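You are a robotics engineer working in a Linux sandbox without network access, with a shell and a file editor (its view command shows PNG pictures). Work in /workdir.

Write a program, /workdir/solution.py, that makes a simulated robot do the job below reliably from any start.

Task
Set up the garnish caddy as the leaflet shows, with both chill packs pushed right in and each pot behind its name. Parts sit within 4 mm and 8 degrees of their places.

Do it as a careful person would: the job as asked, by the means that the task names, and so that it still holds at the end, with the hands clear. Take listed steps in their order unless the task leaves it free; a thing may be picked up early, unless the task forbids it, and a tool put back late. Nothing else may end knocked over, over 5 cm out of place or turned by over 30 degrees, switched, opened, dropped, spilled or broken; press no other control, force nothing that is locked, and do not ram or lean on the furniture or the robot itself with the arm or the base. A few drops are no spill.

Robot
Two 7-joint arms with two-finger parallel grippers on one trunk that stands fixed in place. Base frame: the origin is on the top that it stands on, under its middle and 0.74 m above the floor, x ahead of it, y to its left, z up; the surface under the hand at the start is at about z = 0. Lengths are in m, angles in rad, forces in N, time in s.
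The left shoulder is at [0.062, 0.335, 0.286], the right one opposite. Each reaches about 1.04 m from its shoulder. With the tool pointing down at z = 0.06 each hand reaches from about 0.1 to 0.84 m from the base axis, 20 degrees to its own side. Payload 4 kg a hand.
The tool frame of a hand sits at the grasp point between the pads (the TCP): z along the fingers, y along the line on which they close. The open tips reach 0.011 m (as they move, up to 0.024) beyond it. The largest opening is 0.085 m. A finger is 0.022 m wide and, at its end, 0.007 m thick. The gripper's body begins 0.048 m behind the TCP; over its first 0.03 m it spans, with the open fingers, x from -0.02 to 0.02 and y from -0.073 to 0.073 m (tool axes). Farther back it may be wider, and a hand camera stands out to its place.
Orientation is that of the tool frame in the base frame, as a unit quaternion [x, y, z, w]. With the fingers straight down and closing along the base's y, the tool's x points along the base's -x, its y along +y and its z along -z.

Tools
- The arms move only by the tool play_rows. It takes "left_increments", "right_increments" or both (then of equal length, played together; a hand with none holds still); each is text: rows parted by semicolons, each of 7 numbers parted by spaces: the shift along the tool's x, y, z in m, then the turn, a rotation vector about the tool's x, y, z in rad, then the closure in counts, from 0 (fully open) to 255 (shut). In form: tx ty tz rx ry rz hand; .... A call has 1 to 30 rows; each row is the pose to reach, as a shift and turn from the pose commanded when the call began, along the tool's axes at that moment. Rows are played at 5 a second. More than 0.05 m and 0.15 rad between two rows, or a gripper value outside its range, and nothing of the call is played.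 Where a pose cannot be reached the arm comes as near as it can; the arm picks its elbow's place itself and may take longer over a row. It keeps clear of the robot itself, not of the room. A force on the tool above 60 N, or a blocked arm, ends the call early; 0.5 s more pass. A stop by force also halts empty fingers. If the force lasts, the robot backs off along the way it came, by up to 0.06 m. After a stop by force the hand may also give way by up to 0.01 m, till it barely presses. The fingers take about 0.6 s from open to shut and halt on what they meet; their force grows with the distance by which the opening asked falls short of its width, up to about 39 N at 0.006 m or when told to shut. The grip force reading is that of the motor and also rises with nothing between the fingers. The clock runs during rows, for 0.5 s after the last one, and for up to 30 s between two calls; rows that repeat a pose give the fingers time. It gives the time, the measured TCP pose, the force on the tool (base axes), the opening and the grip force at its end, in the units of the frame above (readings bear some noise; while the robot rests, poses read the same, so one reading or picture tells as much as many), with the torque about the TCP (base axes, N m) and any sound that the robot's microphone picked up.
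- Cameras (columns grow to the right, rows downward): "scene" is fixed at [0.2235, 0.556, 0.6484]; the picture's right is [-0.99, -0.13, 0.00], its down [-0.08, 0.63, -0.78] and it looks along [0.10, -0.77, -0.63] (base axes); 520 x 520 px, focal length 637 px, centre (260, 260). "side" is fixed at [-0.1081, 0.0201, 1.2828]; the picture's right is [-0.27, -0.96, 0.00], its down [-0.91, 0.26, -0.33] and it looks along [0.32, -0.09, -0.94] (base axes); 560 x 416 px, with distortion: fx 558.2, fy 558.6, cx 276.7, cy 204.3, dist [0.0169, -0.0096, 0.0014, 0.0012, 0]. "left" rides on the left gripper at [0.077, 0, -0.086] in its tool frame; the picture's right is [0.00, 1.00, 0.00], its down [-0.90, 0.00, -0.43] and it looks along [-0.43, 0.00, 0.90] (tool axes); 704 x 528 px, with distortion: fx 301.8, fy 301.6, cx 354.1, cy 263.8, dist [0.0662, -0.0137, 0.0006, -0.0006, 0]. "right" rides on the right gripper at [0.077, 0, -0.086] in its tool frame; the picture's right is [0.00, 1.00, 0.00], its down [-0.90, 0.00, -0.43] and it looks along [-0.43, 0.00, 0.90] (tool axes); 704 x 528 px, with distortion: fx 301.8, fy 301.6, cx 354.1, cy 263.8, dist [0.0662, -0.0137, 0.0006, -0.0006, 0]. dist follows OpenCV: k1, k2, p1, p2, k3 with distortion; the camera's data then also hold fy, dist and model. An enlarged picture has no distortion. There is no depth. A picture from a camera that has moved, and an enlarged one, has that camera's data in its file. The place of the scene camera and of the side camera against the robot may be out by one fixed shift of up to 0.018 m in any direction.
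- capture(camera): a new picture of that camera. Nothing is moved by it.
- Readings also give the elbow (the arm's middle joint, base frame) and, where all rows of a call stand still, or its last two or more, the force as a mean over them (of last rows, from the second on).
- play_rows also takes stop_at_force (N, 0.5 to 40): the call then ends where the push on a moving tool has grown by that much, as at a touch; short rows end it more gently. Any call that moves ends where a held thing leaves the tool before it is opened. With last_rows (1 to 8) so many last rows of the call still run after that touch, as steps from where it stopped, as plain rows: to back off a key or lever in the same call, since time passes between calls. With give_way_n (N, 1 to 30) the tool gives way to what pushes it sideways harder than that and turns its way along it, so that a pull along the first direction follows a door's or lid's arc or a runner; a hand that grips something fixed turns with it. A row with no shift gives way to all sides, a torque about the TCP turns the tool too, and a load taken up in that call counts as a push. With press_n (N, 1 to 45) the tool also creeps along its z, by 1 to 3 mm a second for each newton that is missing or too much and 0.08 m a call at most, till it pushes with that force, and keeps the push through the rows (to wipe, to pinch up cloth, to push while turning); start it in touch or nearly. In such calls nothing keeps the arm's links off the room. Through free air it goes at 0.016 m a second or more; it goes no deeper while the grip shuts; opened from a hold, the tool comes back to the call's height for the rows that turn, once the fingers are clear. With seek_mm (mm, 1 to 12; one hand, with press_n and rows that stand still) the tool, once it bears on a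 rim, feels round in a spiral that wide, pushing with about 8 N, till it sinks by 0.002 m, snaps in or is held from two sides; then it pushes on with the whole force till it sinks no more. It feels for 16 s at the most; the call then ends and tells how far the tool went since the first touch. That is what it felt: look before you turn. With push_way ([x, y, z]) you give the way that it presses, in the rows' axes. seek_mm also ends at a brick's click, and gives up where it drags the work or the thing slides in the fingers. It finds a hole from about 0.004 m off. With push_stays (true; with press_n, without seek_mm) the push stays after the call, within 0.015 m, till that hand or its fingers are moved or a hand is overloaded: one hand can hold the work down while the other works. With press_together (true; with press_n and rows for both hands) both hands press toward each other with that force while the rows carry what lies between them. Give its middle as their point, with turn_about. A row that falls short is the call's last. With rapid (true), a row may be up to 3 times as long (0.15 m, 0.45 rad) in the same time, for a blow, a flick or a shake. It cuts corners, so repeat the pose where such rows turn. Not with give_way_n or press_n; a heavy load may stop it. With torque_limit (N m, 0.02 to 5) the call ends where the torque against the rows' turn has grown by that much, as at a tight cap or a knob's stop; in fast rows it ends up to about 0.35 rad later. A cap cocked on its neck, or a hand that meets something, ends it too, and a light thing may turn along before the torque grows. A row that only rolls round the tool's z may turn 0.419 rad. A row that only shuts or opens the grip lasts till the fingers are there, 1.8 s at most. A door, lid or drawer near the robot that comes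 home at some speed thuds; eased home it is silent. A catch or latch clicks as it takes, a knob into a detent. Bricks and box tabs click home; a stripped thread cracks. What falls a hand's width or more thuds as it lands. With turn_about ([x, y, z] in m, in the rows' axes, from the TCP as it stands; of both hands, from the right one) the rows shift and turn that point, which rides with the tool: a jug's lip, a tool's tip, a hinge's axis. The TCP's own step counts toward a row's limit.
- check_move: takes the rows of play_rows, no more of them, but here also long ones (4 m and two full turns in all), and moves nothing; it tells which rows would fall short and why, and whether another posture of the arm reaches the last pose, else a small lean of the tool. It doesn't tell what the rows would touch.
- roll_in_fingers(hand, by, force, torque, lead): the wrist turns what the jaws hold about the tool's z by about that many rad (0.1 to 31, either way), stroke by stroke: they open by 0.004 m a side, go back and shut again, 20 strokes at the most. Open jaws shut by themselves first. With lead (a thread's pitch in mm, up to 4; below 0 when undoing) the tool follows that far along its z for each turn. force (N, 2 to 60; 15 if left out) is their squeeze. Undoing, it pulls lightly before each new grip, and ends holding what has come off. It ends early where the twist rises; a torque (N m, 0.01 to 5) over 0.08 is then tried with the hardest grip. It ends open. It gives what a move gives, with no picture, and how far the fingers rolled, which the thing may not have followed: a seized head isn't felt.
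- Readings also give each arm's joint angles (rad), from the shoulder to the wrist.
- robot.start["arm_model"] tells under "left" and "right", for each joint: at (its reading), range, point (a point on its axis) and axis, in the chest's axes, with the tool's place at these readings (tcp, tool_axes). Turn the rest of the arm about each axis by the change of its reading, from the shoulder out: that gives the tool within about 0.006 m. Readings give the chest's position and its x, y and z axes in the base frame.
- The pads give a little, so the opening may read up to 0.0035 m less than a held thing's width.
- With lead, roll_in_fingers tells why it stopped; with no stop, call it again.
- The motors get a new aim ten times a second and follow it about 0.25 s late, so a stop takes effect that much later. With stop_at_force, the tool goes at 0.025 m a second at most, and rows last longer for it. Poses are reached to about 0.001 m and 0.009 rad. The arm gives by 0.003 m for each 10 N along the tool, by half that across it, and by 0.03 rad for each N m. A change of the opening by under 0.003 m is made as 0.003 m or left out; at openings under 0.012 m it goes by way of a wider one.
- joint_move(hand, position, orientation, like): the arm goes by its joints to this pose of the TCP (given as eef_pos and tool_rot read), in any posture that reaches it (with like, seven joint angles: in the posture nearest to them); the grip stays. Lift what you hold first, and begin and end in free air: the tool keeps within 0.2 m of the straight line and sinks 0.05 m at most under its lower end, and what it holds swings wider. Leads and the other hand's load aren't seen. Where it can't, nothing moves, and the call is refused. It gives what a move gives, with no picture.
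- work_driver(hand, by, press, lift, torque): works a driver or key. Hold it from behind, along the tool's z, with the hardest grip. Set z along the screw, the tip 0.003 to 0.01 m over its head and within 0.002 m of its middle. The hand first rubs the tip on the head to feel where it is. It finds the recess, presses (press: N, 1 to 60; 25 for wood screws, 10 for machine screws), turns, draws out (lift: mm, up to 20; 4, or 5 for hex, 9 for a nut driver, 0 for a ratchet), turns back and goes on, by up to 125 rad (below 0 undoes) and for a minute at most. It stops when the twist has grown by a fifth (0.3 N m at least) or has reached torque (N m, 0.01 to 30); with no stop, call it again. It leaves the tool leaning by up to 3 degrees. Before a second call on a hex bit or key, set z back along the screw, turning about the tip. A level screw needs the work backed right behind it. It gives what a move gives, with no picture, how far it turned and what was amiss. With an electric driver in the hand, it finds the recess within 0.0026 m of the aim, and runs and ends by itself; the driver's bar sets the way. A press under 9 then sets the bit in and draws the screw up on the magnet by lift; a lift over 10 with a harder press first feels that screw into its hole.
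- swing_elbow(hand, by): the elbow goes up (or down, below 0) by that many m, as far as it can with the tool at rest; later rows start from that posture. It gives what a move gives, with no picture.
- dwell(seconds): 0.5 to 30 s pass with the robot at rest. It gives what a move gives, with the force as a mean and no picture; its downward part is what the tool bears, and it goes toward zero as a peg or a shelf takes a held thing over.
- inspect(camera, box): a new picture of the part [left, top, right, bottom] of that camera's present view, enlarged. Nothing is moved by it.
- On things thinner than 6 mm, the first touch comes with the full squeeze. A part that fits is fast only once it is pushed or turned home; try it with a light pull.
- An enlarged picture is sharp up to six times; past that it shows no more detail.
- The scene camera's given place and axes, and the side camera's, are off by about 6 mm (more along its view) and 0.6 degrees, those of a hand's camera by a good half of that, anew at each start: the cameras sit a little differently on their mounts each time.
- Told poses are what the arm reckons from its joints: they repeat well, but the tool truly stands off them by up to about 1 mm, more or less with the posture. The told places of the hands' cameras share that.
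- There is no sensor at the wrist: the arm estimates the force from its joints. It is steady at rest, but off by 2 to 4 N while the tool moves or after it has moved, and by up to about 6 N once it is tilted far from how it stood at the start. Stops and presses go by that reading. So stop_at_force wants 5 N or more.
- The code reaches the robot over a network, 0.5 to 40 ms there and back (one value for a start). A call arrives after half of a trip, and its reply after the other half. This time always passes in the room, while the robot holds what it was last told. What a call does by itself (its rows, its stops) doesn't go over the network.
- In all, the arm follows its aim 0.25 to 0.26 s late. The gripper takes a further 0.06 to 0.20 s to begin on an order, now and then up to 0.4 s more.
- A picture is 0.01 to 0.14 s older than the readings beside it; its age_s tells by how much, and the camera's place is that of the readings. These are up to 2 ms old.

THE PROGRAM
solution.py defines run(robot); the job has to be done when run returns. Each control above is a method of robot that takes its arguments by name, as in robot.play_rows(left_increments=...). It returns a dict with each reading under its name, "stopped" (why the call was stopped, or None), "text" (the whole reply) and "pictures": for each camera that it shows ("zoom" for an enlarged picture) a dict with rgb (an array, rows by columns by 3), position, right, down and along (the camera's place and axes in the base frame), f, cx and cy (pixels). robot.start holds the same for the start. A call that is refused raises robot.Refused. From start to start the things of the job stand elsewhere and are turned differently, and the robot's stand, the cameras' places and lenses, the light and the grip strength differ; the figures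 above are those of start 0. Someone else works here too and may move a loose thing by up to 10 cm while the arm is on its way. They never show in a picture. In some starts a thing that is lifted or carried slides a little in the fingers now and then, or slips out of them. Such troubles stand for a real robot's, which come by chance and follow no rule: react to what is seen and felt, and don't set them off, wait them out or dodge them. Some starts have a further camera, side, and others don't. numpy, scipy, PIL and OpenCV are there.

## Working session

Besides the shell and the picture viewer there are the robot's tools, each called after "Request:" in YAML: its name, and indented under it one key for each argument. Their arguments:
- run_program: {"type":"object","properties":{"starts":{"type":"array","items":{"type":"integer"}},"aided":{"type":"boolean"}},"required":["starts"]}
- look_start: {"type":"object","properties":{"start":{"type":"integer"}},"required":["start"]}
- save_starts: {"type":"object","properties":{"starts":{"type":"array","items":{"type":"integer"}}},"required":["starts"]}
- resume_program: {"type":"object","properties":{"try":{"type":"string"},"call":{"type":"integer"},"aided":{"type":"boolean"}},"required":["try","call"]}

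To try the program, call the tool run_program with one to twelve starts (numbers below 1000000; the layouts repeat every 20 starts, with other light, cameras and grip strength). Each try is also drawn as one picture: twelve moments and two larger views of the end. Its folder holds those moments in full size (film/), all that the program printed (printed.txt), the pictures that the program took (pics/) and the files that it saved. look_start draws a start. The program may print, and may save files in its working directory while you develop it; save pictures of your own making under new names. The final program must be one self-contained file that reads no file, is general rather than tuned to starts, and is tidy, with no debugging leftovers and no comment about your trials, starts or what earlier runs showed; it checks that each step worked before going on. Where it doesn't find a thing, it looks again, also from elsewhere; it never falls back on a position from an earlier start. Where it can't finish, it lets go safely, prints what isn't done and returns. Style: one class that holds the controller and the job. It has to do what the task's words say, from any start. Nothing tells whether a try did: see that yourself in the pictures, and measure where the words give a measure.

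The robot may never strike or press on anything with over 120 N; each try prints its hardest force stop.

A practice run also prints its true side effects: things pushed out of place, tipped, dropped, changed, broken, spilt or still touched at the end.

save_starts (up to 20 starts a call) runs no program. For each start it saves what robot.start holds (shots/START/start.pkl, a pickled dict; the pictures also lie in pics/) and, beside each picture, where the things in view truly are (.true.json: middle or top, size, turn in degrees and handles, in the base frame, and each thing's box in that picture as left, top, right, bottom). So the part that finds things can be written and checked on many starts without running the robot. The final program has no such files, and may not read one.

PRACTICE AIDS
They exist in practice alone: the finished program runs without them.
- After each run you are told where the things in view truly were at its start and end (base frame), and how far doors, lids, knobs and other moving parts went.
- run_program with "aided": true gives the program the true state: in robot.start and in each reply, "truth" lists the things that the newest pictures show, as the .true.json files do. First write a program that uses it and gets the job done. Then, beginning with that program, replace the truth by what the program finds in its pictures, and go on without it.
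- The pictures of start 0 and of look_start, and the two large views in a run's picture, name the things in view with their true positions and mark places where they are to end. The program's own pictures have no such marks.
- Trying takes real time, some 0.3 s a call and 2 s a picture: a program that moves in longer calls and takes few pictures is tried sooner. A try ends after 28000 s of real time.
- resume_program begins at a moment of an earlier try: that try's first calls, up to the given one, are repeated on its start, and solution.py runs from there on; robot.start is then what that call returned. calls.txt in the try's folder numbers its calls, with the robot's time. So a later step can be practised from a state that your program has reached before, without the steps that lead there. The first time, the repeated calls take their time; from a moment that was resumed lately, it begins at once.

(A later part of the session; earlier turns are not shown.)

```bash
cd /workdir; sed -n 481,950p src/b_job.py
```

```text
    def free_spots(self, thing, rest):
        """Poses on the bare board, out of the way, at which a thing rests so; with their costs."""
        solids = self.solids(thing) + [(self.board @ LEAFLET[0], LEAFLET[1])]
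        solids += [(self.caddy.pose @ frame(seat.place[0, 3]), LANE)
                   for seat in self.seats[:2] if not seat.thing]
        solids += [(pack.pose @ pack.shape.grip, finger_boxes(36)) for pack in self.obstacles(thing)
                   if pack.kind == 'chill pack' and not pack.holder]
        cells = grid(np.arange(-285, 286, 5), np.arange(-155, 156, 5), [5, 33, 55, 70])
        gaps = np.min([gap_to(apply(self.board, cells), *solid) for solid in solids], axis=0)
        gaps = gaps.reshape(115, 63, -1).min(-1)
        gaps[[0, -1]] = gaps[:, [0, -1]] = 0
        places = grid(np.arange(-260, 261, 20), np.arange(-130, 131, 20), [0])
        spots = []
        for yaw in range(0, 360, 30):
            points = places[:, None] + apply(frame(yaw=yaw) @ rest, thing.shape.skin[::5])
            index = np.clip(np.round(points[..., :2] / 5).astype(int) + [57, 31], 0, [114, 62])
            for place, gap in zip(places, gaps[index[..., 0], index[..., 1]].min(1)):
                if gap > 8:
                    pose = self.board @ shifted(frame(yaw=yaw) @ rest, place)
                    cost = 0.5 * norm(pose[:2, 3] - thing.pose[:2, 3]) + 8 * max(0, 50 - gap)
                    spots.append(Record(pose=pose, cost=cost))
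        return spots

    @staticmethod
    def landing(hold, pose):
        """The tool's pose that puts a thing at a pose on the board, or as low as the hand gets."""
        tool = pose @ inv(hold.grip)
        lowest = apply(tool, hand_corners(hold.width))[:, 2].min()
        return shifted(tool, UP * max(0, BOARD_TOP - lowest))

    def landing_cost(self, hold, rest):
        """How awkward it is to set a thing down as it is held, to rest so; None if it can't be.
        A thing that is to lie may be let go a little over the board."""
        pose = shifted(rest, UP * BOARD_TOP)
        tool = self.landing(hold, pose)
        lean, drop = tilt_of(tool @ DOWN), (tool @ hold.grip)[2, 3] - pose[2, 3]
        if lean < MOST_LEAN and abs(tool[2, 1]) < 0.3 and drop <= (9 if abs(rest[2, 2]) < 0.5 else 0.1):
            return 0.5 * lean + 200 * abs(tool[2, 1]) + 8 * drop
        return None

    def landings(self, hand, thing, hold, spots):
        """Unlike spots at which a hand can set a thing down as it is held, best first."""
        spots, given = sorted(spots, key=lambda spot: spot.cost)[:600], []
        spots.sort(key=lambda spot: spot.cost
                   + 0.6 * abs(spin_of(spot.pose @ inv(hold.grip), hold.tool)))
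        for spot in spots[:250]:
            tool = self.landing(hold, spot.pose)
            if any(is_near(spot.pose, pose, 50, 20) for pose in given):
                continue
            by_rows = is_steep(hold.tool) and is_steep(tool)
            if (self.room(tool, thing, hold.width + SPARE) > 4
                    and self.reach(hand, tool, self.high(tool)) is not None
                    and (not by_rows or self.can_carry(hand, hold.tool, tool))):
                given.append(spot.pose)
                yield spot.pose

    def way_out(self, thing, pose, may_lie=True):
        """A hand, a pinch and a free spot by which a thing at a pose comes to stand where it is
        easily taken, or else to lie where it can be stood up next; or None."""
        holds = [hold for hold in pinching_tools(thing.shape, pose, self.floor())
                 if not any(is_near(hold.tool, tried, 4, 4) for tried in self.pinches_tried)]
        for rests in [thing.shape.stands, thing.shape.lies][:1 + may_lie]:
            spots, options, spent, dead_ends = {}, [], set(), []
            for hold, (index, rest) in itertools.product(holds, enumerate(rests)):
                if (cost := self.landing_cost(hold, rest)) is not None:
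                    cost += hold.cost + 0.7 * tilt_of(hold.tool @ DOWN)
                    options += [(cost + 40 * (hand != self.hand), hand, hold, index) for hand in HANDS]
            for _, hand, hold, index in sorted(options, key=lambda option: option[0]):
                if (hand, hold.family, index) in spent:
                    continue
                ready = hold.tool @ frame(z=-50)
                if hold.room is None:
                    hold.room = min(self.room(tool, thing, hold.width + SPARE)
                                    for tool in (hold.tool, ready))
                if hold.room < 1:
                    continue
                spent.add((hand, hold.family, index))
                if self.reach(hand, hold.tool, ready, self.high(ready), self.high(hold.tool)) is None:
                    continue
                if index not in spots:
                    spots[index] = self.free_spots(thing, rests[index])
                for goal in itertools.islice(self.landings(hand, thing, hold, spots[index]), 8):
                    if any(is_near(goal, pose, 30, 20) for pose in dead_ends):
                        continue
                    if self.leads_on(thing, goal):
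                        return Record(**vars(hold), hand=hand, ready=ready, goal=goal)
                    dead_ends.append(goal)
        return None

    def leads_on(self, thing, pose):
        """Whether the work can go on with a thing at a pose."""
        pose = min((pose @ stand for stand in thing.shape.stands), key=tilt_of)
        if tilt_of(pose) > 1:
            return self.way_out(thing, pose, may_lie=False) is not None
        goal = self.first_stop(next(seat for seat in self.seats
                                    if seat.kind == thing.kind and not seat.thing))
        return any(self.reach(hand, place) is not None and self.can_carry(hand, pick.tool, place)
                   for hand in HANDS for pick in self.holds(hand, thing, pose, 12)
                   for place in (goal @ turn @ thing.shape.grip for turn in thing.shape.turns))

    def first_stop(self, seat):
        """The pose to which a seat's thing is carried: a chill pack's is before its bay."""
        if seat.kind == 'chill pack':
            return self.caddy.pose @ frame(seat.place[0, 3], PACK_STAGED)
        return self.caddy.pose @ seat.place

    def carrying_height(self, end):
        """The tool's height at which the hand and its load clear what is on the way to a pose."""
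        thing, start = self.held.thing, self.tool()
        points = np.vstack([apply(self.held.grip, thing.shape.skin[::2]),
                            hand_skin(self.held.width)[::6]])
        poses = [start] + self.path(start, end, 15)
        swept = np.vstack([apply(shifted(pose, -UP * pose[2, 3]), points) for pose in poses])
        height = BOARD_TOP + CLEARANCE - swept[:, 2].min()
        for other in self.obstacles(thing):
            top = apply(other.pose, other.shape.skin)[:, 2].max()
            level = swept * [1, 1, 0] + UP * (top - 2)
            local = np.abs(apply(inv(other.pose), level) - other.shape.middle) - other.shape.half
            if (close := norm(np.maximum(local, 0), axis=1) < 15).any():
                height = max(height, top + CLEARANCE - swept[close, 2].min())
        return height

    # ------------------------------------------------------------ handling

    def pick(self, thing, goal, liked=None):
        """Take a thing so that it can be brought to goal(), looking again on the way down."""
        shape, look, view = thing.shape, thing.shape.in_hand or thing.shape, None
        for _ in range(8):
            plan = self.plan(thing, goal(), liked)
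            if plan is None:
                self.make_room(thing, goal())
                view = None
                continue
            shift, turn = difference(self.over(plan.pick), self.tool())
            if view and plan.hand == self.hand and norm(shift) < 6 and norm(turn) < 8:
                break
            self.take_hand(plan.hand)
            self.rise(TRAVEL_HEIGHT - 10)
            self.set_opening(shape.width + 12)
            self.travel(self.over(plan.pick))
            view = self.look(thing)
            if not any(other is thing for other in view.seen):
                thing.lost = True
                raise RuntimeError(f'the {thing.kind} is not where it was')
        else:
            raise RuntimeError(f'the {thing.kind} does not stay in one place')
        before, top = thing.pose, apply(thing.pose, shape.skin)[:, 2].max()
        self.glide(shifted(plan.pick, UP * (max(top, 62) + 36 - plan.pick[2, 3])), 25)
        if self.feel(plan.pick, 5) and self.tool()[2, 3] > plan.pick[2, 3] + 2:
            raise RuntimeError(f'the fingers met something over the {thing.kind}')
        self.settle(plan.pick)
        found = self.refit(thing, [self.picture()], 3, look)
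        if found.support < 0.45 or norm(found.pose[:2, 3] - thing.pose[:2, 3]) > 4:
            raise RuntimeError(f'the {thing.kind} is not between the fingers')
        self.shut_on(thing, shape.width)
        tool = self.tool()
        held_at = apply(found.pose, (inv(thing.pose) @ plan.pick)[:3, 3])
        thing.pose = shifted(found.pose, tool[:3, 1] * (tool[:3, 1] @ (tool[:3, 3] - held_at)))
        if shape.play < 1:
            thing.pose = turned(thing.pose, UP * difference(tool, plan.pick)[1][2]
                                - UP * difference(thing.pose, before)[1][2])
        thing.pose[2, 3] = thing.level
        views, spread = self.close_views(thing), np.array([5, 0.5, 0.4, 0.03, 0.03, shape.play])
        thing.pose = fit(views, look, thing.pose, self.blockers(thing), spread, 2, tool[:3, :3]).pose
        thing.holder = None
        self.held = Record(thing=thing, grip=inv(tool) @ thing.pose, turn=plan.turn,
                           width=shape.width, look=look)

    def shut_on(self, thing, width):
        self.work_fingers(0)
        if abs(self.opening() - width) > min(3.0, 0.5 * width):
            thing.askew = thing.holder is not self.caddy
            raise RuntimeError(f'the fingers did not close on the {thing.kind}')

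    def move_out(self, thing, way):
        """Take a thing by any pinch and set it down at a free spot."""
        look = thing.shape.fallen or thing.shape
        self.take_hand(way.hand)
        self.rise(TRAVEL_HEIGHT - 10)
        self.set_opening(way.width + SPARE)
        self.travel(self.high(way.ready), way.ready, way.tool, self.high(way.tool))
        self.glide(shifted(way.ready, UP * 40), 25)
        self.feel(way.ready, 5)
        found = fit(self.close_views(thing), look, thing.pose, self.blockers(thing),
                    np.array([1, 2, 0.3, 0.3, 0.3, 0.3]), 4, way.tool[:3, :3])
        thing.askew = True
        if found.support < 0.45:
            raise RuntimeError(f'the {thing.kind} is not where it was')
        self.pinches_tried.append(way.tool)
        shift = way.tool[:3, :2] @ (inv(way.tool) @ found.pose - way.grip)[:2, 3] * [1, 1, 0]
        end = shifted(way.tool, shift)
        self.settle(shifted(way.ready, shift))
        if self.feel(end, 4) and norm(difference(end, self.tool())[0]) > 3:
            raise RuntimeError(f'the fingers met something by the {thing.kind}')
        self.shut_on(thing, way.width)
        thing.holder = None
        self.held = Record(thing=thing, grip=inv(self.tool()) @ shifted(thing.pose, shift),
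                           turn=frame(), width=way.width, look=look)
        self.put_down(way.goal)

    def make_room(self, thing, goal=None):
        """Move out a thing that cannot be taken as it lies, or what keeps the hand from it."""
        points = apply(thing.pose, thing.shape.skin)
        gaps = {id(other): gap_to(points, other.pose, other.shape.boxes).min()
                for other in self.obstacles(thing) if other.shape.pinches and not other.holder}
        others = sorted((other for other in self.things if id(other) in gaps),
                        key=lambda other: gaps[id(other)])
        culprits = []
        for other in [] if goal is None else others:
            other.lost = True
            culprits += [other] * bool(self.plan(thing, goal))
            other.lost = False
        for other in culprits + [thing] + [other for other in others if gaps[id(other)] < 35]:
            if way := self.way_out(other, other.pose):
                self.move_out(other, way)
                return self.hunt(other)
        raise RuntimeError(f'there is no room to take the {thing.kind}')

    def set_right(self):
        """Find what may have fallen, and stand it up."""
        for thing in self.things:
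            if thing.askew:
                self.hunt(thing)
        for _ in range(5):
            if askew := [thing for thing in self.things if thing.askew]:
                self.make_room(askew[0])
        if any(thing.askew for thing in self.things):
            raise RuntimeError('something does not stay upright')

    def close_views(self, thing):
        return [self.picture(), self.picture(apply(thing.pose, thing.shape.skin))]

    def check_grip(self):
        """See whether the held thing has shifted or swung between the pads; gives the views."""
        thing = self.held.thing
        views = self.close_views(thing)
        found = slid_pose(views, self.held.look, thing.pose, self.blockers(thing))
        if found.support < 0.5:
            raise RuntimeError(f'the {thing.kind} is not seen well in the fingers')
        thing.pose, self.held.grip = found.pose, inv(self.tool()) @ found.pose
        return views

    def check_caddy(self, views):
        found = self.refit(self.caddy, views, 2)
        if found.support > 0.7:
            self.relocate(self.caddy, found.pose)
        elif found.share > 0.22 and not self.update(self.caddy, views[0]):
            raise RuntimeError('the caddy is not where it was')

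    def tool_for(self, pose):
        """The tool's pose that puts the held thing at a pose."""
        return pose @ self.held.turn @ inv(self.held.grip)

    def carry_over(self, end):
        """Lift the load clear and bring it over the tool pose end."""
        if not (is_steep(end) and is_steep(self.tool())):
            self.rise(SWING_HEIGHT)
            self.travel(self.high(end), end)
        height = max(self.carrying_height(end), end[2, 3] + 10)
        tool = self.tool()
        if height > tool[2, 3]:
            self.glide(shifted(tool, UP * (height - tool[2, 3])), 12)
        self.glide(shifted(end, UP * (height - end[2, 3])), 25, rest=2)

    def is_feasible(self, tool):
        return (self.reach(self.hand, tool) is not None
                and self.room(tool, self.held.thing, self.held.width + 6) > 0.5)

    def release(self, pose, holder=None):
        held, self.held = self.held, None
        held.thing.pose, held.thing.level, held.thing.holder = pose, pose[2, 3], holder
        self.work_fingers(held.width + SPARE)
        self.rise(self.over(self.tool())[2, 3])

    def put_down(self, pose):
        """Set the held thing on the board."""
        thing = self.held.thing
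        pose = pose @ self.held.turn
        self.held.turn = frame()
        self.carry_over(self.landing(self.held, pose))
        with contextlib.suppress(RuntimeError):
            self.check_grip()
        end = self.landing(self.held, pose)
        if not self.is_feasible(end):
            raise RuntimeError(f'the {thing.kind} cannot be set down as it is held')
        self.glide(shifted(end, UP * max(10, self.tool()[2, 3] - end[2, 3])), 10)
        if not self.feel(shifted(end, UP * 4), 5):
            self.feel(shifted(end, -UP), 1.5)
        thing.askew |= self.tool()[2, 3] > end[2, 3] + 6 or tilt_of(pose) > 1
        self.release(pose)

    def put_away(self):
        """Set the held thing down at a free spot, upright if that can be done."""
        held = self.held
        held.tool, held.turn = self.tool(), frame()
        for rest in held.thing.shape.stands + held.thing.shape.lies:
            if self.landing_cost(held, rest) is not None:
                spots = self.free_spots(held.thing, rest)
                for pose in self.landings(self.hand, held.thing, held, spots):
                    return self.put_down(pose)
        raise RuntimeError(f'there is no spot for the {held.thing.kind}')

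    def let_go(self):
        """Lower the held thing till it touches whatever is under it."""
        thing, tool = self.held.thing, self.tool()
        self.held, thing.lost, thing.askew = None, True, True
        self.feel(shifted(tool, UP * (15 - tool[2, 3])), 3)

    # ------------------------------------------------------------ the steps

    def sits_in(self, thing, seat, views):
        """Whether the views show a thing in a seat; if so, notes that."""
        goal = self.caddy.pose @ seat.place
        turn = min(thing.shape.turns, key=lambda t: norm(difference(goal @ t, thing.pose)[1]))
        goal = goal @ turn
        found = fit(views, thing.shape, goal, self.blockers(thing), np.array([3, 3, 2, 2, 2, 3]), 4)
        shift, turn = difference(found.pose, goal)
        if found.support > 0.5 and norm(shift) < 3.2 and norm(turn) < 5:
            thing.pose, thing.level, seat.thing = found.pose, goal[2, 3], thing
        return seat.thing is thing

    def confirm(self, thing, seat):
        """See that a thing sits right: from over it, or else from all round."""
        if not (self.sits_in(thing, seat, [self.look(), self.picture(apply(thing.pose, thing.shape.skin))])
                or self.sits_in(thing, seat, self.views_round(thing.pose[:3, 3]))):
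            thing.askew = thing.kind != 'chill pack'
            raise RuntimeError(f'the {thing.kind} is not seen in its place')

    def lower_into(self, thing, seat):
        def goal():
            return self.caddy.pose @ seat.place

        liked = {'pick cup': -1, 'divider': 0, 'hood': 0}.get(thing.kind, 1)
        self.pick(thing, goal, liked * self.caddy.pose[:3, 0])
        self.carry_over(self.tool_for(goal()))
        height = self.tool()[2, 3] - self.tool_for(goal())[2, 3]
        for _ in range(2):
            for _ in range(4):
                self.check_caddy(self.check_grip())
                end = self.tool_for(goal())
                if not self.is_feasible(end):
                    raise RuntimeError(f'the {thing.kind} cannot be put in as it is held')
                shift, turn = difference(shifted(end, UP * height), self.tool())
                if norm(shift[:2]) < 2.5 and norm(turn) < 1.5:
                    break
                self.carry_over(shifted(end, UP * (height - 10)))
            if self.feel_into(seat, end):
                self.release(goal() @ self.held.turn, self.caddy)
                return self.confirm(thing, seat)
            self.glide(shifted(self.tool(), UP * (end[2, 3] + height - self.tool()[2, 3])), 6, 2)
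        raise RuntimeError(f'the {thing.kind} does not go in')

    def feel_into(self, seat, end):
        """Lower the load into its seat, trying a little to each side where it meets a rim."""
        height = seat.depth + 2
        if self.feel(shifted(end, UP * height), 4):
            return False
        for x, y in NUDGES:
            nudged = shifted(end, self.caddy.pose[:3, :2] @ (x, y))
            self.settle(shifted(nudged, UP * height))
            self.feel(shifted(nudged, -UP * 1.5))
            height = self.tool()[2, 3] - end[2, 3]
            if height < (3 if seat.kind == 'hood' else 9):
                return True
            height += 2
            self.glide(shifted(self.tool(), UP * 2))
        return False

    def clear_lane(self, seat, but):
        """Move out what stands before a bay."""
        for _ in range(6):
            lane = self.caddy.pose @ frame(seat.place[0, 3])
            things = [thing for thing in self.obstacles(None) if thing.shape.pinches
                      and not thing.holder and not any(thing is other for other in but)
                      and gap_to(apply(thing.pose, thing.shape.skin), lane, LANE).min() < 3]
            if not things:
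                return
            self.make_room(things[0])
        raise RuntimeError('the way into the bay does not get clear')

    def slide_in(self, pack, seat):
        def goal(y=PACK_HOME, z=BAY_FLOOR):
            return self.caddy.pose @ frame(seat.place[0, 3], y, z)

        def offset():
            return inv(goal(0, 0)) @ pack.pose

        self.clear_lane(seat, but=[pack])
        if (abs(offset()[0, 3]) > 5 or abs(yaw_of(offset())) > 5
                or not PACK_STAGED - 8 < offset()[1, 3] < 0):
            self.pick(pack, lambda: self.first_stop(seat))
            self.put_down(self.first_stop(seat))
        self.pick(pack, goal)
        start = offset()[1, 3]
        inside = start > PACK_AT_MOUTH + 2
        height = BAY_FLOOR + 0.7 if inside else offset()[2, 3] + BAY_FLOOR + 0.85
        self.glide(shifted(self.tool(), UP * (height - offset()[2, 3])), 3)
        for change in (0, 0.7, -0.6, 1.3):
            self.glide(self.tool_for(goal(start, height + change)), 3, rest=2)
            self.check_caddy(self.check_grip())
            self.settle(self.tool_for(goal(start, height + change)))
            for y in (PACK_AT_MOUTH + 12, PACK_HOME - 20, PACK_HOME + 0.5):
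                if y > start and self.feel(self.tool_for(goal(y, height + change))):
                    break
            if offset()[1, 3] > PACK_HOME - 4:
                self.glide(self.tool_for(goal(PACK_HOME + 0.8, height + change)), 1.5, rest=1)
                self.release(goal(), self.caddy)
                return self.confirm(pack, seat)
            start = max(start, offset()[1, 3] - 6)
        raise RuntimeError('the chill pack does not go in')

    def fill(self, seat):
        if seat.kind in POTS and not self.names_read:
            self.read_names()
        loose = [thing for thing in self.things if thing.kind == seat.kind
                 and not any(other.thing is thing for other in self.seats)]
        if seat.kind == 'chill pack':
            self.clear_lane(seat, but=loose)
        if all(thing.lost for thing in loose):
            return self.hunt(loose[0])
        goal = self.first_stop(seat)
        thing = min((thing for thing in loose if not thing.lost), key=lambda thing: (
            thing.holder is self.block, thing.holder is None and self.plan(thing, goal) is None,
            norm(thing.pose[:2, 3] - goal[:2, 3])))
        (self.slide_in if seat.kind == 'chill pack' else self.lower_into)(thing, seat)

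    def free_hand(self):
        """Set down what is held and raise the hand."""
        for attempt in range(5):
            with contextlib.suppress(RuntimeError, self.robot.Refused):
                if self.held:
                    (self.put_away if attempt < 3 else self.let_go)()
                self.work_fingers(max(self.opening() + 8, 20))
                return self.rise()

    def park(self):
        with contextlib.suppress(RuntimeError, self.robot.Refused):
            self.travel(PARKS[self.hand])

    def run(self):
        for self.hand in HANDS[::-1]:
            self.park()
        unsure, trouble = True, None
        while seat := next((seat for seat in self.seats if not seat.thing), None):
            if seat.tries == 8:
                break
            seat.tries += 1
            try:
                self.take_hand(self.hand)
                self.set_right()
                if unsure or any(thing.lost for thing in self.things):
                    self.survey()
                unsure = False
                self.fill(seat)
            except (RuntimeError, self.robot.Refused) as error:
                unsure, trouble = True, error
                self.free_hand()
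        self.park()
        if undone := [seat.kind for seat in self.seats if not seat.thing]:
            print(f'Not done: {", ".join(undone)} ({trouble}).')
        else:
            print('The garnish caddy is set up.')


def run(robot):
    CaddyJob(robot).run()
```

```bash
cd /workdir; cat src/c_dev.py src/d_drop.py mk.sh tmp/ed.py tmp/lg.sh tmp/sm.sh; ls runs | tail -20
```

```text
# ======================= DEV ONLY
import pickle, time, traceback, functools
np.set_printoptions(suppress=True, precision=2, linewidth=200)
_log = open('log.txt', 'w')
_S = Record(fits=[], q=[], call=0, depth=0, states={}, job=None, truth=None, t0=time.time())
def _pp(T): return None if T is None else np.r_[T[:3, 3], Rotation.from_matrix(T[:3, :3]).as_euler('ZYX', degrees=True)].round(2)
def _P(*a): print(f'[{_S.call} {_S.job.now["t"]:.0f}s]' + ' ' * _S.depth, *a, file=_log, flush=True)
class _Robot:
    def __init__(s, r): s.r = r; s.start = r.start; s.Refused = r.Refused
    def __getattr__(s, n):
        f = getattr(s.r, n)
        def g(**k):
            try: x = f(**k)
            except s.Refused as e: _P('REFUSED', n, e); raise
            _S.call += 1; _S.truth = x.get('truth')
            if n in ('play_rows', 'joint_move'):
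                h = _S.job.hand; ex = [l for l in x['text'].split('\n') if 'heard' in l or 'short' in l]
                if ex or (x['stopped'] and 'as much as' not in x['stopped']): _P('  CALL', (x['stopped'] or '')[:90], ex, 'F', x[h + '_ft_force'], 'at', x[h + '_eef_pos'])
                q = x[h + '_joint angles']
                _S.q.append((_S.call, h, q, x[h + '_elbow'], x[h + '_eef_pos']))
                if x['right_elbow'][1] < -.42 or abs(q[2]) > 1.1: _P('  ELBOW', h, q, x[h + '_elbow'])
            return x
        return g
def _wrap(name, show=None):
    f = getattr(CaddyJob, name)
    def g(s, *a, **k):
        _P('>', name, s.hand, *[x.kind for x in a[:1] if hasattr(x, 'kind')]); _S.depth += 1
        try: r = f(s, *a, **k)
        except Exception as e:
            if not getattr(e, 'told', 0): _P('!! ', name, repr(e)); e.told = 1
            raise
        finally: _S.depth -= 1
        if show: _P('<', name, *show(s, r, *a))
        return r
    setattr(CaddyJob, name, g)
def _after(name, show):
    f = getattr(CaddyJob, name)
    def g(s, *a, **k):
        r = f(s, *a, **k); x = show(s, r, *a)
        if x: _P(name, *x)
        return r
    setattr(CaddyJob, name, g)
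_fit = fit
def fit(views, shape, *a, **k):
    r = _fit(views, shape, *a, **k); _S.fit = r; _S.fits.append(r); return r
_sm = solve_mount
def solve_mount(x):
    r = _sm(x); _P('mount', _pp(r[0]), 'caddy', _pp(r[1]), 'misfit', r[2]); return r
def _pic(s, v, *a):
    _S.states[_S.call] = dict(hand=s.hand, view={**{k: x for k, x in vars(v).items() if k != 'rgb'}, 'white': s.cameras[s.hand].white}, board=s.board, truth=_S.truth, zoom=bool(a),
        things=[(t.kind, t.pose, t.lost, t.level, t.askew) for t in s.things], held=s.held and (s.things.index(s.held.thing) if 0 else [t is s.held.thing for t in s.things].index(True), s.held.grip, None))
_after('picture', _pic)
_up = CaddyJob.update
def _update(s, t, v):
    p0, l0 = t.pose, t.lost; r = _up(s, t, v)
    if (t.lost != l0 and p0 is not None) or (r and p0 is not None and norm(p0[:2, 3] - t.pose[:2, 3]) > 4): _P('  upd', t.kind, 'LOST' if t.lost else _pp(t.pose)[:4], 'was', None if p0 is None else _pp(p0)[:4])
    return r
CaddyJob.update = _update
def _tr(s):
    T = _S.truth; T = (T['things'] if isinstance(T, dict) else T) if T else []
    k = {'hood': 'clear hood'}.get(s.held.thing.kind, s.held.thing.kind); m = apply(s.held.thing.pose, s.held.thing.shape.middle)
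    T = sorted([t for t in T if t['name'] == k], key=lambda t: norm(np.array(t['centre']) * 1000 - m))
    return f"true-est {((np.array(T[0]['centre']) * 1000 - m) @ s.tool()[:3, :3]).round(1)} tilt {T[0]['tilt']}" if T else ''
_sup = lambda: f'sup {_S.fit.support:.2f}/{_S.fit.share:.2f}'
for n in ('fill', 'survey', 'put_away', 'put_down', 'free_hand', 'calibrate', 'hunt', 'make_room', 'move_out', 'let_go', 'views_round'): _wrap(n)
_wrap('pick', lambda s, r, *a: (s.hand, 'grip', _pp(s.held.grip), _sup(), _tr(s), 'w', round(s.opening(), 1)))
_after('find_board', lambda s, r: (_pp(s.board), _pp(s.caddy.pose)))
_after('read_names', lambda s, r: [[float(x.place[0, 3]) for x in s.seats[5:9]]])
_cg = CaddyJob.check_grip
def _check_grip(s):
    g = s.held.grip; _S.fits = []
    try: return _cg(s)
    finally: _P('check_grip', s.held.thing.kind, 'SLID ' + str((_pp(inv(g) @ s.held.grip)).round(1)) if np.abs(g - s.held.grip).max() > .1 else '', [round(float(f.support), 2) for f in _S.fits], _tr(s))
CaddyJob.check_grip = _check_grip
_after('check_caddy', lambda s, r, *a: (_pp(s.caddy.pose)[:4], _sup()))
_after('sits_in', lambda s, r, t, seat, v: (t.kind, r, _pp(inv(s.caddy.pose @ seat.place) @ _S.fit.pose), _sup()))
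_after('feel', lambda s, r, e, *a: r and ('touch, short', difference(e, s.tool())[0].round(1).tolist()))
def _tt(thing):
    T = _S.truth; T = (T['things'] if isinstance(T, dict) else T) if T else []
    k = {'hood': 'clear hood'}.get(thing.kind, thing.kind); m = apply(thing.pose, thing.shape.middle)
    T = sorted([t for t in T if t['name'] == k], key=lambda t: norm(np.array(t['centre']) * 1000 - m))
    return f"true-est {(np.array(T[0]['centre']) * 1000 - m).round(1)} tilt {T[0]['tilt']}" if T else ''
_after('note_rest', lambda s, r, t, p: (t.kind, _pp(t.pose), 'tilt %.0f' % tilt_of(t.pose), 'askew' if t.askew else 'upright', t.holder and t.holder.kind, _tt(t)))
_wo = CaddyJob.way_out
def _way_out(s, t, p, may_lie=True):
    c = time.process_time(); r = _wo(s, t, p, may_lie)
    if may_lie: _P('way_out', t.kind, 'cpu %.1f' % (time.process_time() - c), r and (r.hand, 'w', r.width, 'lean %.0f' % tilt_of(r.tool @ DOWN), 'tool', _pp(r.tool), 'grip', _pp(r.grip), 'goal', _pp(r.goal), 'room %.1f' % r.room))
    return r
CaddyJob.way_out = _way_out
_after('shut_on', lambda s, r, t, w: t.askew and (t.kind, 'w', round(s.opening(), 1)))
_fp = fallen_pose
def fallen_pose(views, shape, *a):
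    c = time.process_time(); r = _fp(views, shape, *a); _P('fallen_pose', len(views), 'views', _pp(r), 'cpu %.1f' % (time.process_time() - c)); return r
def run(robot):
    j = _S.job = CaddyJob(_Robot(robot))
    try: j.run()
    except Exception: traceback.print_exc(); _P(traceback.format_exc())
    finally: pickle.dump(_S.states, open('states.pkl', 'wb')); pickle.dump(_S.q, open('q.pkl', 'wb')); _P('END real', round(time.time() - _S.t0), 'cpu', round(time.process_time()))


# ======================= DEV ONLY: let things fall on purpose, then let the job recover
import os, random
_seed = int(''.join(c for c in os.getcwd().split('start')[-1] if c.isdigit()) or 0) if 'start' in os.getcwd() else random.randrange(10 ** 6)
_rng = random.Random(_seed)
_PLANS = [{'divider': 2, 'pot': 1}, {'divider': 1, 'pot': 2}, {'divider': 1, 'pot': 1, 'pick cup': 1}, {'chill pack': 1, 'divider': 1, 'hood': 1, 'pick cup': 1}]
_TILT = {'divider': 15, 'pot': 40, 'pick cup': 40, 'chill pack': 10, 'hood': 5}
_todo = dict(_PLANS[_seed % len(_PLANS)])
_co = CaddyJob.carry_over
def _carry(j, end):
    t = j.held.thing; k = 'pot' if t.kind in POTS else t.kind
    if not _todo.get(k) or t.askew or hasattr(t, 'dropped') or j.tool()[2, 3] > 85: return _co(j, end)
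    t.dropped = True; _todo[k] -= 1
    h = max(j.carrying_height(end), end[2, 3] + 10); t0 = j.tool(); top = shifted(t0, UP * (h - t0[2, 3]))
    j.glide(top, 12)
    rows = j.path(top, shifted(end, UP * (h - end[2, 3])), 25)[:_rng.choice([0, 1, 2, 3, 4, 6])] or [top]
    a = _rng.uniform(0, 6.28); lean = _TILT[k] * _rng.uniform(.5, 1)
    last = shifted(turned(rows[-1], lean * np.array([np.cos(a), np.sin(a), 0])), UP * lean * .6)
    j.play(rows); j.glide(last, 10)
    held, j.held = j.held, None
    P = apply(j.tool() @ held.grip, t.shape.middle)
    j.work_fingers(held.width + 14); j.held = held
    _P('DROP', t.kind, P.round(), 'lean', round(lean))
    j.set_opening(0); j.play([j.tool()] * 3)
CaddyJob.carry_over = _carry
#!/bin/bash
cd /workdir/src; if [ "$1" = final ]; then cat a_head.py b_job.py > ../solution.py; else cat a_head.py b_job.py c_dev.py $1 > ../solution.py; fi
python3 -m py_compile ../solution.py && wc -l ../solution.py
class Ed:
    def __init__(s,f): s.f='/workdir/src/'+f; s.s=open(s.f).read()
    def rep(s,a,b):
        assert s.s.count(a)==1,(s.s.count(a),a[:80]); s.s=s.s.replace(a,b)
    def cut(s,a,b,new):
        assert s.s.count(a)==1,(s.s.count(a),a); i=s.s.index(a); j=s.s.index(b,i+len(a)); s.s=s.s[:i]+new+s.s[j:]
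    def save(s): open(s.f,'w').write(s.s)
# the recovery parts of a log
d=$1; awk '/DROP|!!/{p=1} /sits_in.*True/{if(p)print; p=0} p||/way_out|note_rest|END|ELBOW|REFUSED/' $d/log.txt | grep -vE "> (free_hand|views_round|hunt|make_room|survey|fill|move_out|put_down)|touch, short \[[^,]*, [^,]*, -?[0-3]\.[0-9]\]|check_caddy" | sed -e 's/  */ /g' -e 's/RuntimeError//' -e "s/array(//g" -e "s/, / /g" | cut -c1-${W:-230} | head -${N:-50}
# short summary of logs: only the unusual lines
for d in "$@"; do echo "=== $d"; grep -E '!!|SLID|upd |CALL|ELBOW|REFUSED|touch|False|Traceback|Error|END|read_names' $d/log.txt | grep -vE "touch, short \[[^,]*, [^,]*, -?[0-3]\.[0-9]\]" | sed -e 's/  */ /g' -e 's/RuntimeError//' | awk '/ELBOW/{if(e++>1)next}1' | cut -c1-170 | head -${N:-24}; done
013_start6
013_start7
013_start8
013_start9
014_start14
014_start15
014_start16
014_start17
014_start18
014_start19
014_start20
014_start22
014_start23
014_start4
015_start24
015_start29
015_start31
015_start33
015_start40
015_start46
```

```bash
cd /workdir; N=90 W=210 bash tmp/lg.sh runs/015_start24
```

```text
[23 59s] way_out pick cup cpu 3.4 ('left' 'w' 29.3 'lean 0' 'tool' [ 179.36 -101.45 39.82 -124.94 -0.  180. ]) 'grip' [ 0.  0.  27.81 -135.  -0.  -180. ]) 'goal' [ 416.48 -244.84 12.  0.19 0.  0. ]) 'room 36.8'
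[59 159s] note_rest pick cup [ 416.75 -245.14 12. -5.15 0. 0. ] tilt 0 upright None true-est [0.3 0.1 0. ] tilt 0
[63 174s] !! pick ('the fingers met something over the chill pack')
[68 190s] upd chill pack [ 200.63 -259.23 11.97 -93.45] was [ 225.23 -332.18 11.77 -94.15]
[68 190s] > pick left chill pack
[68 190s] way_out chill pack cpu 2.4 ('left' 'w' 62 'lean 0' 'tool' [ 214.83 -223.02 34.11 -93.45 0.  180. ]) 'grip' [ 37.  12.  22.14 0.  0.  180. ]) 'goal' [ 216.67 -305.49 12.  -89.81 0.  0. ]) 'room 3.7')
[78 211s] shut_on chill pack w 61.9
[82 214s] check_grip chill pack [0.93 0.96] true-est [ 0.7 0.5 -0.6] tilt 0
[90 230s] upd chill pack [ 216.13 -305.82 11.85 -90.34] was [ 343.57 -333.33 11.98 -86.54]
[100 260s] fallen_pose 5 views [ 343.06 -334.08 11.85 -86.23 0.78 -0.44] cpu 15.3
[118 344s] fallen_pose 5 views [ 343.07 -333.69 12.08 -86.28 0.34 -0.2 ] cpu 0.2
[118 344s] note_rest chill pack [ 343.11 -333.73 12. -86.28 0. 0. ] tilt 0 upright None true-est [-0.1 -0.3 0. ] tilt 0
[118 344s] way_out chill pack cpu 1.8 ('left' 'w' 62 'lean 15' 'tool' [ 357.24 -366.22 32.37 -86.28 -15.  180. ]) 'grip' [-37.48 12.  11.05 0.  -15.  180. ]) 'goal' [ 336.67 -305.1  12.  -119.81 0.  0. ]) 'room
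[129 369s] shut_on chill pack w 61.9
[133 373s] check_grip chill pack SLID [ 0. 0.5 -1.5 0.2 0.4 0. ] [0.67 0.92 0.92 0.92 0.92 0.92 0.92] true-est [ 1.4 0.2 -0.9] tilt 0
[155 442s] fallen_pose 5 views [ 336.15 -305.95 11.92 -119.57 0.33 -0.63] cpu 0.1
[155 442s] note_rest chill pack [ 336.2 -306.03 12. -119.57 0. 0. ] tilt 0 upright None true-est [-0.2 0. 0. ] tilt 0
[163 453s] < pick left grip [ 35.17 -0.13 25.63 89.92 -0.5 -179.9 ] sup 0.90/1.00 true-est [ 0.1 0.4 -0.4] tilt 0 w 24.1
[167 458s] check_grip chill pack [0.94 0.94] true-est [ 0.6 0.3 -1. ] tilt 0
[172 467s] > pick left chill pack
[182 478s] < pick left grip [ 35.32 -0.05 25.16 89.87 0.23 179.89] sup 0.91/1.00 true-est [-0.2 0.1 -0.2] tilt 0 w 24.1
[186 480s] check_grip chill pack [0.91 0.91] true-est [-0.1 0.2 -0.5] tilt 0
[197 496s] sits_in chill pack True [-0.14 0.08 -0.25 -0.03 0.04 0.17] sup 1.00/0.20
[259 578s] DROP divider [336. -6. 115.] lean 12
[260 579s] !! fill ('the divider slipped out of the fingers')
[280 631s] fallen_pose 5 views [325.02 -6.96 57.06 -46.16 -55.24 74.51] cpu 6.1
[280 631s] note_rest divider [325.02 -6.96 57.06 -46.16 -55.24 74.51] tilt 81 askew None true-est [-0.4 0.2 -0.4] tilt 81
[280 631s] way_out divider cpu 2.1 None
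[280 631s] way_out onion pot cpu 1.8 ('left' 'w' 48 'lean 0' 'tool' [ 280.96 67.71 38.58 -98.1  0.  -180. ]) 'grip' [ 0.  -0.  26.52 -180.  0.  -180. ]) 'goal' [ 196.41 -225.56 12.  90.19 0.  0. ]) 'room 3.0')
[291 661s] shut_on onion pot w 47.9
[295 667s] check_grip onion pot SLID [ 0.2 0.8 0.4 -0.1 0. 0. ] [0.67 0.94 0.94 0.94 0.94 0.94 0.94] true-est [1.2 0.1 0.3] tilt 0
[316 726s] fallen_pose 5 views [ 196.37 -226.35 12.94 90.57 -0.13 -0.02] cpu 0.1
[316 726s] note_rest onion pot [ 196.37 -226.41 12. 90.57 0. 0. ] tilt 0 upright None true-est [-0.4 -0.6 0. ] tilt 0
[316 726s] way_out divider cpu 2.5 None
[316 726s] !! make_room ('there is no room to take the divider')
[335 790s] fallen_pose 5 views [324.9 -7.36 57.03 -46.29 -54.98 74.3 ] cpu 0.5
[335 790s] note_rest divider [324.9 -7.36 57.03 -46.29 -54.98 74.3 ] tilt 81 askew None true-est [-0.2 0.5 -0.4] tilt 81
[335 790s] way_out divider cpu 2.7 None
[335 790s] !! make_room ('there is no room to take the divider')
[354 856s] fallen_pose 5 views [324.92 -7.13 56.3 -45.28 -55.9 73.43] cpu 0.4
[354 856s] note_rest divider [324.92 -7.13 56.3 -45.28 -55.9 73.43] tilt 81 askew None true-est [-0.3 0.3 0.2] tilt 81
[354 856s] way_out divider cpu 2.3 None
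[354 856s] !! make_room ('there is no room to take the divider')
[373 920s] fallen_pose 5 views [324.88 -7.19 56.32 -45.51 -55.87 73.78] cpu 0.4
[373 920s] note_rest divider [324.88 -7.19 56.32 -45.51 -55.87 73.78] tilt 81 askew None true-est [-0.3 0.4 0.2] tilt 81
[373 920s] way_out divider cpu 2.5 None
[373 920s] !! make_room ('there is no room to take the divider')
[392 990s] fallen_pose 5 views [324.94 -7.28 56.12 -45.58 -56.12 73.85] cpu 0.3
[392 990s] note_rest divider [324.94 -7.28 56.12 -45.58 -56.12 73.85] tilt 81 askew None true-est [-0.3 0.4 0.5] tilt 81
[392 990s] way_out divider cpu 1.8 None
[392 990s] !! make_room ('there is no room to take the divider')
[411 1052s] fallen_pose 5 views [324.92 -7.05 56.3 -45.04 -55.65 73.41] cpu 0.4
[411 1052s] note_rest divider [324.92 -7.05 56.3 -45.04 -55.65 73.41] tilt 81 askew None true-est [-0.3 0.3 0.2] tilt 81
[411 1052s] way_out divider cpu 2.6 None
[411 1052s] !! make_room ('there is no room to take the divider')
[430 1117s] fallen_pose 5 views [324.97 -7.04 56.7 -44.92 -55.03 72.94] cpu 0.3
[430 1117s] note_rest divider [324.97 -7.04 56.7 -44.92 -55.03 72.94] tilt 80 askew None true-est [-0.4 0.2 -0.4] tilt 81
[430 1117s] way_out divider cpu 1.9 None
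[430 1117s] !! make_room ('there is no room to take the divider')
[433 1126s] END real 1631 cpu 230
```

```bash
cd /workdir; for d in runs/014_*; do echo "$d $(tail -1 $d/printed.txt | cut -c1-200) | $(grep END $d/log.txt)"; done; cat tmp/fake.py | head -150
```

```text
runs/014_start14  | [318 632s] END real 921
runs/014_start15  | [230 462s] END real 678
runs/014_start16  | [314 584s] END real 882
runs/014_start17  | [306 596s] END real 855
runs/014_start18  | [228 471s] END real 687
runs/014_start19  | [311 585s] END real 911
runs/014_start20  | [337 536s] END real 868
runs/014_start22  | [320 597s] END real 930
runs/014_start23  | [300 567s] END real 874
runs/014_start4  | [298 566s] END real 848
"""Kinematic stand-in with perfect sight, to check the planning logic offline."""
import warnings; warnings.simplefilter('ignore')
import sys,pickle,time,glob,types,json,random,copy,traceback
src=open('/workdir/src/a_head.py').read()+open('/workdir/src/b_job.py').read()
exec(compile(src,'sol','exec'))
np.set_printoptions(suppress=True,precision=2,linewidth=200)
def pp(T): return np.r_[T[:3,3],Rotation.from_matrix(T[:3,:3]).as_euler('ZYX',degrees=True)].round(0)
NAME={'garnish caddy':'caddy','clear hood':'hood','divider block':'block','grey prep board':'board'}
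def fit(views,shape,pose,*a,**k): return Record(pose=pose,support=1.,share=1.)
def slid_pose(views,shape,pose,*a): return Record(pose=pose,support=1.,share=1.)
class Refused(Exception): pass
class Bot:
    Refused=Refused
    def __init__(s,start): s.start=start; s.now=dict(start,stopped=None); s.calls=0
    def put(s,h,T,q):
        s.now=dict(s.now,**{h+'_eef_pos':T[:3,3]/1000,h+'_tool_rot':Rotation.from_matrix(T[:3,:3]).as_quat(),h+'_joint angles':q})
    def ik(s,arm,T,q):
        q=np.array(q,float)
        for _ in range(12):
            pose,points,axes=arm_at(arm,q); sh,tu=difference(T,pose); e=np.r_[sh/1000,np.radians(tu)]
            if np.abs(e).max()<1e-3: break
            J=np.c_[np.cross(axes,pose[:3,3]-points)/1000,axes].T*[1,1,.3,1,1,1,1]
            q=np.clip(q+np.array([1,1,.3,1,1,1,1])*(J.T@np.linalg.solve(J@J.T+1e-5*np.eye(6),e)),*arm.limits.T)
        return q,np.abs(e).max()
    def play_rows(s,**k):
        j=s.j; h=j.hand; T0=j.tool(); q=s.now[h+'_joint angles']; rows=k[h+'_increments'].split(';'); s.calls+=1; prev=T0
        if len(rows)>30: raise Refused('rows')
        for n,r in enumerate(rows):
            v=np.array(r.split(),float); D=np.eye(4); D[:3,3]=v[:3]*1000; D[:3,:3]=Rotation.from_rotvec(v[3:6]).as_matrix(); T=T0@D
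            if not is_near(T,prev,50,8.6): raise Refused('row too long')
            if not is_near(T,prev,.01,.01):
                q,e=s.ik(j.arms[h],T,q)
                if e>5e-3: j.note('SHORT %.3f'%e,pp(T),q)
                if n%2==0 or n==len(rows)-1: j.collide(T,q)
            prev=T
        s.put(h,T,q); w=85.3-v[6]*.335
        s.now[h+'_width']=(w if v[6]<250 else j.expect)/1000
        return s.now
    def joint_move(s,hand,position,like,orientation):
        T=pose_from(position,Rotation.from_quat(orientation).as_matrix()); q,e=s.ik(s.j.arms[hand],T,like); s.calls+=1
        s.put(hand,T,q); return s.now
class Job(CaddyJob):
    notes=None; verbose=False
    def note(s,*a):
        t=' '.join(map(str,a))
        if not s.notes or s.notes[-1][:5]!=t[:5] or t[:4] in ('move','drop','ERR '): s.notes.append(t); s.verbose and print(t,flush=True)
    def collide(s,T,q):
        w=s.opening(); pts=apply(T,hand_skin(int(round(w/4)*4))[::3]); held=s.held and s.held.thing
        for o in s.things:
            if o.pose is None or o is held or o is s.target or (o.kind=='divider' and o.holder is s.block and s.target and s.target.kind=='divider'): continue
            if norm(pts-apply(o.pose,o.shape.middle),axis=1).min()<o.shape.radius and (g:=gap_to(pts,o.pose,o.shape.boxes).min())<-1.5: s.note('HIT hand',o.kind,round(g,1),pp(T))
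            if held and o is not s.caddy and o.holder is not s.caddy and (g:=gap_to(apply(T@s.held.grip,held.shape.skin[::3]),o.pose,o.shape.boxes).min())<-2.5: s.note('HIT load',o.kind,held.kind,round(g,1),pp(T))
        if least_gap(pts,[s.floor()]).min()<-2.5: s.note('HIT floor',pp(T))
        if gap_to(pts,s.board@LEAFLET[0],LEAFLET[1]).min()<0: s.note('HIT leaflet',pp(T))
        L=links(s.arms[s.hand],q)
        if L[:,1].min()<WALL+50: s.note('WALL',q)
    def picture(s,around=None): s.pics+=1; return Record()
    def look(s,wanted=None): s.pics+=1; return Record(seen=list(s.things))
    def refit(s,thing,*a): return Record(pose=thing.pose,support=1.,share=1.)
    def calibrate(s): s.cameras[s.hand].calibrated=True
    def read_names(s):
        for seat,x in zip(s.seats[5:9],s.rng.sample(CELLS,4)): seat.place=frame(x,0,28); s.names_read=True
    def hunt(s,thing):
        n=len(s.views_round(apply(thing.pose,thing.shape.middle)))
        if n<3: s.note('VIEWS',n,pp(thing.pose))
        s.note_rest(thing,min((thing.pose@t for t in thing.shape.stands),key=tilt_of))
    def shut_on(s,thing,width): s.expect=width; super().shut_on(thing,width)
    def pick(s,thing,*a):
        s.target=thing
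        if s.moves and s.rng.random()<s.moves: s.disturb()
        super().pick(thing,*a)
    def move_out(s,thing,way): s.target=thing; s.note('move',thing.kind,way.hand,way.width,'lean %.0f>%.0f'%(tilt_of(way.tool@DOWN),tilt_of(way.goal@inv(way.grip)@DOWN)),'to tilt %.0f'%tilt_of(way.goal)); super().move_out(thing,way)
    def free_hand(s): s.note('ERR',repr(sys.exc_info()[1])); super().free_hand()
    def scatter(s,t,rest,r):
        for _ in range(200):
            a=s.rng.uniform(0,6.28); d=s.rng.uniform(.2,1)*r; m=apply(t.pose,t.shape.middle)
            P=frame(m[0]+d*np.cos(a),m[1]+d*np.sin(a),12,yaw_of(t.pose)+s.rng.uniform(-1,1)*(180 if tilt_of(rest)>5 else 25))@rest
            pts=apply(P,t.shape.skin); c=apply(inv(s.board),apply(P,t.shape.middle))
            if abs(c[0])<280 and abs(c[1])<150 and min(gap_to(pts,*x).min() for x in s.solids(t))>1: return P
        return None
    def disturb(s):
        t=s.rng.choice([t for t in s.things[2:10] if not t.holder and not t.askew] or [None])
        if t and (P:=s.scatter(t,frame(),100)) is not None: t.pose=P; s.note('moved',t.kind)
    def carry_over(s,end):
        t=s.held.thing
        if s.drops and s.rng.random()<s.drops and not t.askew:
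            P=s.scatter(t,s.rng.choice(t.shape.lies or [frame()]),70)
            if P is not None:
                s.held=None; s.rise(); t.pose=P; t.lost=t.askew=True; s.note('drop',t.kind,pp(P)); raise RuntimeError('slipped')
        super().carry_over(end)
def layout(n,seed=0,moves=0,drops=0):
    start=pickle.load(open(f'/workdir/shots/{n}/start.pkl','rb')); b=Bot(start); j=b.j=Job(b); T={}
    j.notes=[]; j.rng=random.Random(n*1000+seed); j.moves=moves; j.drops=drops; j.pics=0; j.target=None
    for f in sorted(glob.glob(f'/workdir/shots/{n}/pics/*.true.json')):
        d=json.load(open(f))
        for t in (d['things'] if isinstance(d,dict) else d): T[(t['name'],tuple(t['centre']))]=t
    for t in T.values():
        k=NAME.get(t['name'],t['name']); c=np.array(t['centre'])*1000; P=frame(c[0],c[1],12,t['yaw'])
        if k=='board': j.board=P; continue
        if k=='caddy': P=P@frame(-22.6)
        for o in j.things:
            if o.kind==k and o.lost and k!='divider': j.relocate(o,P); break
    return j
if __name__=='__main__':
    import io
    seed,moves,drops=int(sys.argv[1]),float(sys.argv[2]),float(sys.argv[3])
    for n in map(int,sys.argv[4:]):
        j=layout(n,seed,moves,drops); c=time.process_time(); o=io.StringIO()
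        with contextlib.redirect_stdout(o):
            try: j.run()
            except Exception: j.notes.append(traceback.format_exc())
        print('==',n,o.getvalue().strip(),'calls',j.robot.calls,'pics',j.pics,'cpu %.0f'%(time.process_time()-c)); [print('    ',x) for x in j.notes[:25] if x!="ERR RuntimeError('slipped')"]; sys.stdout.flush()
```

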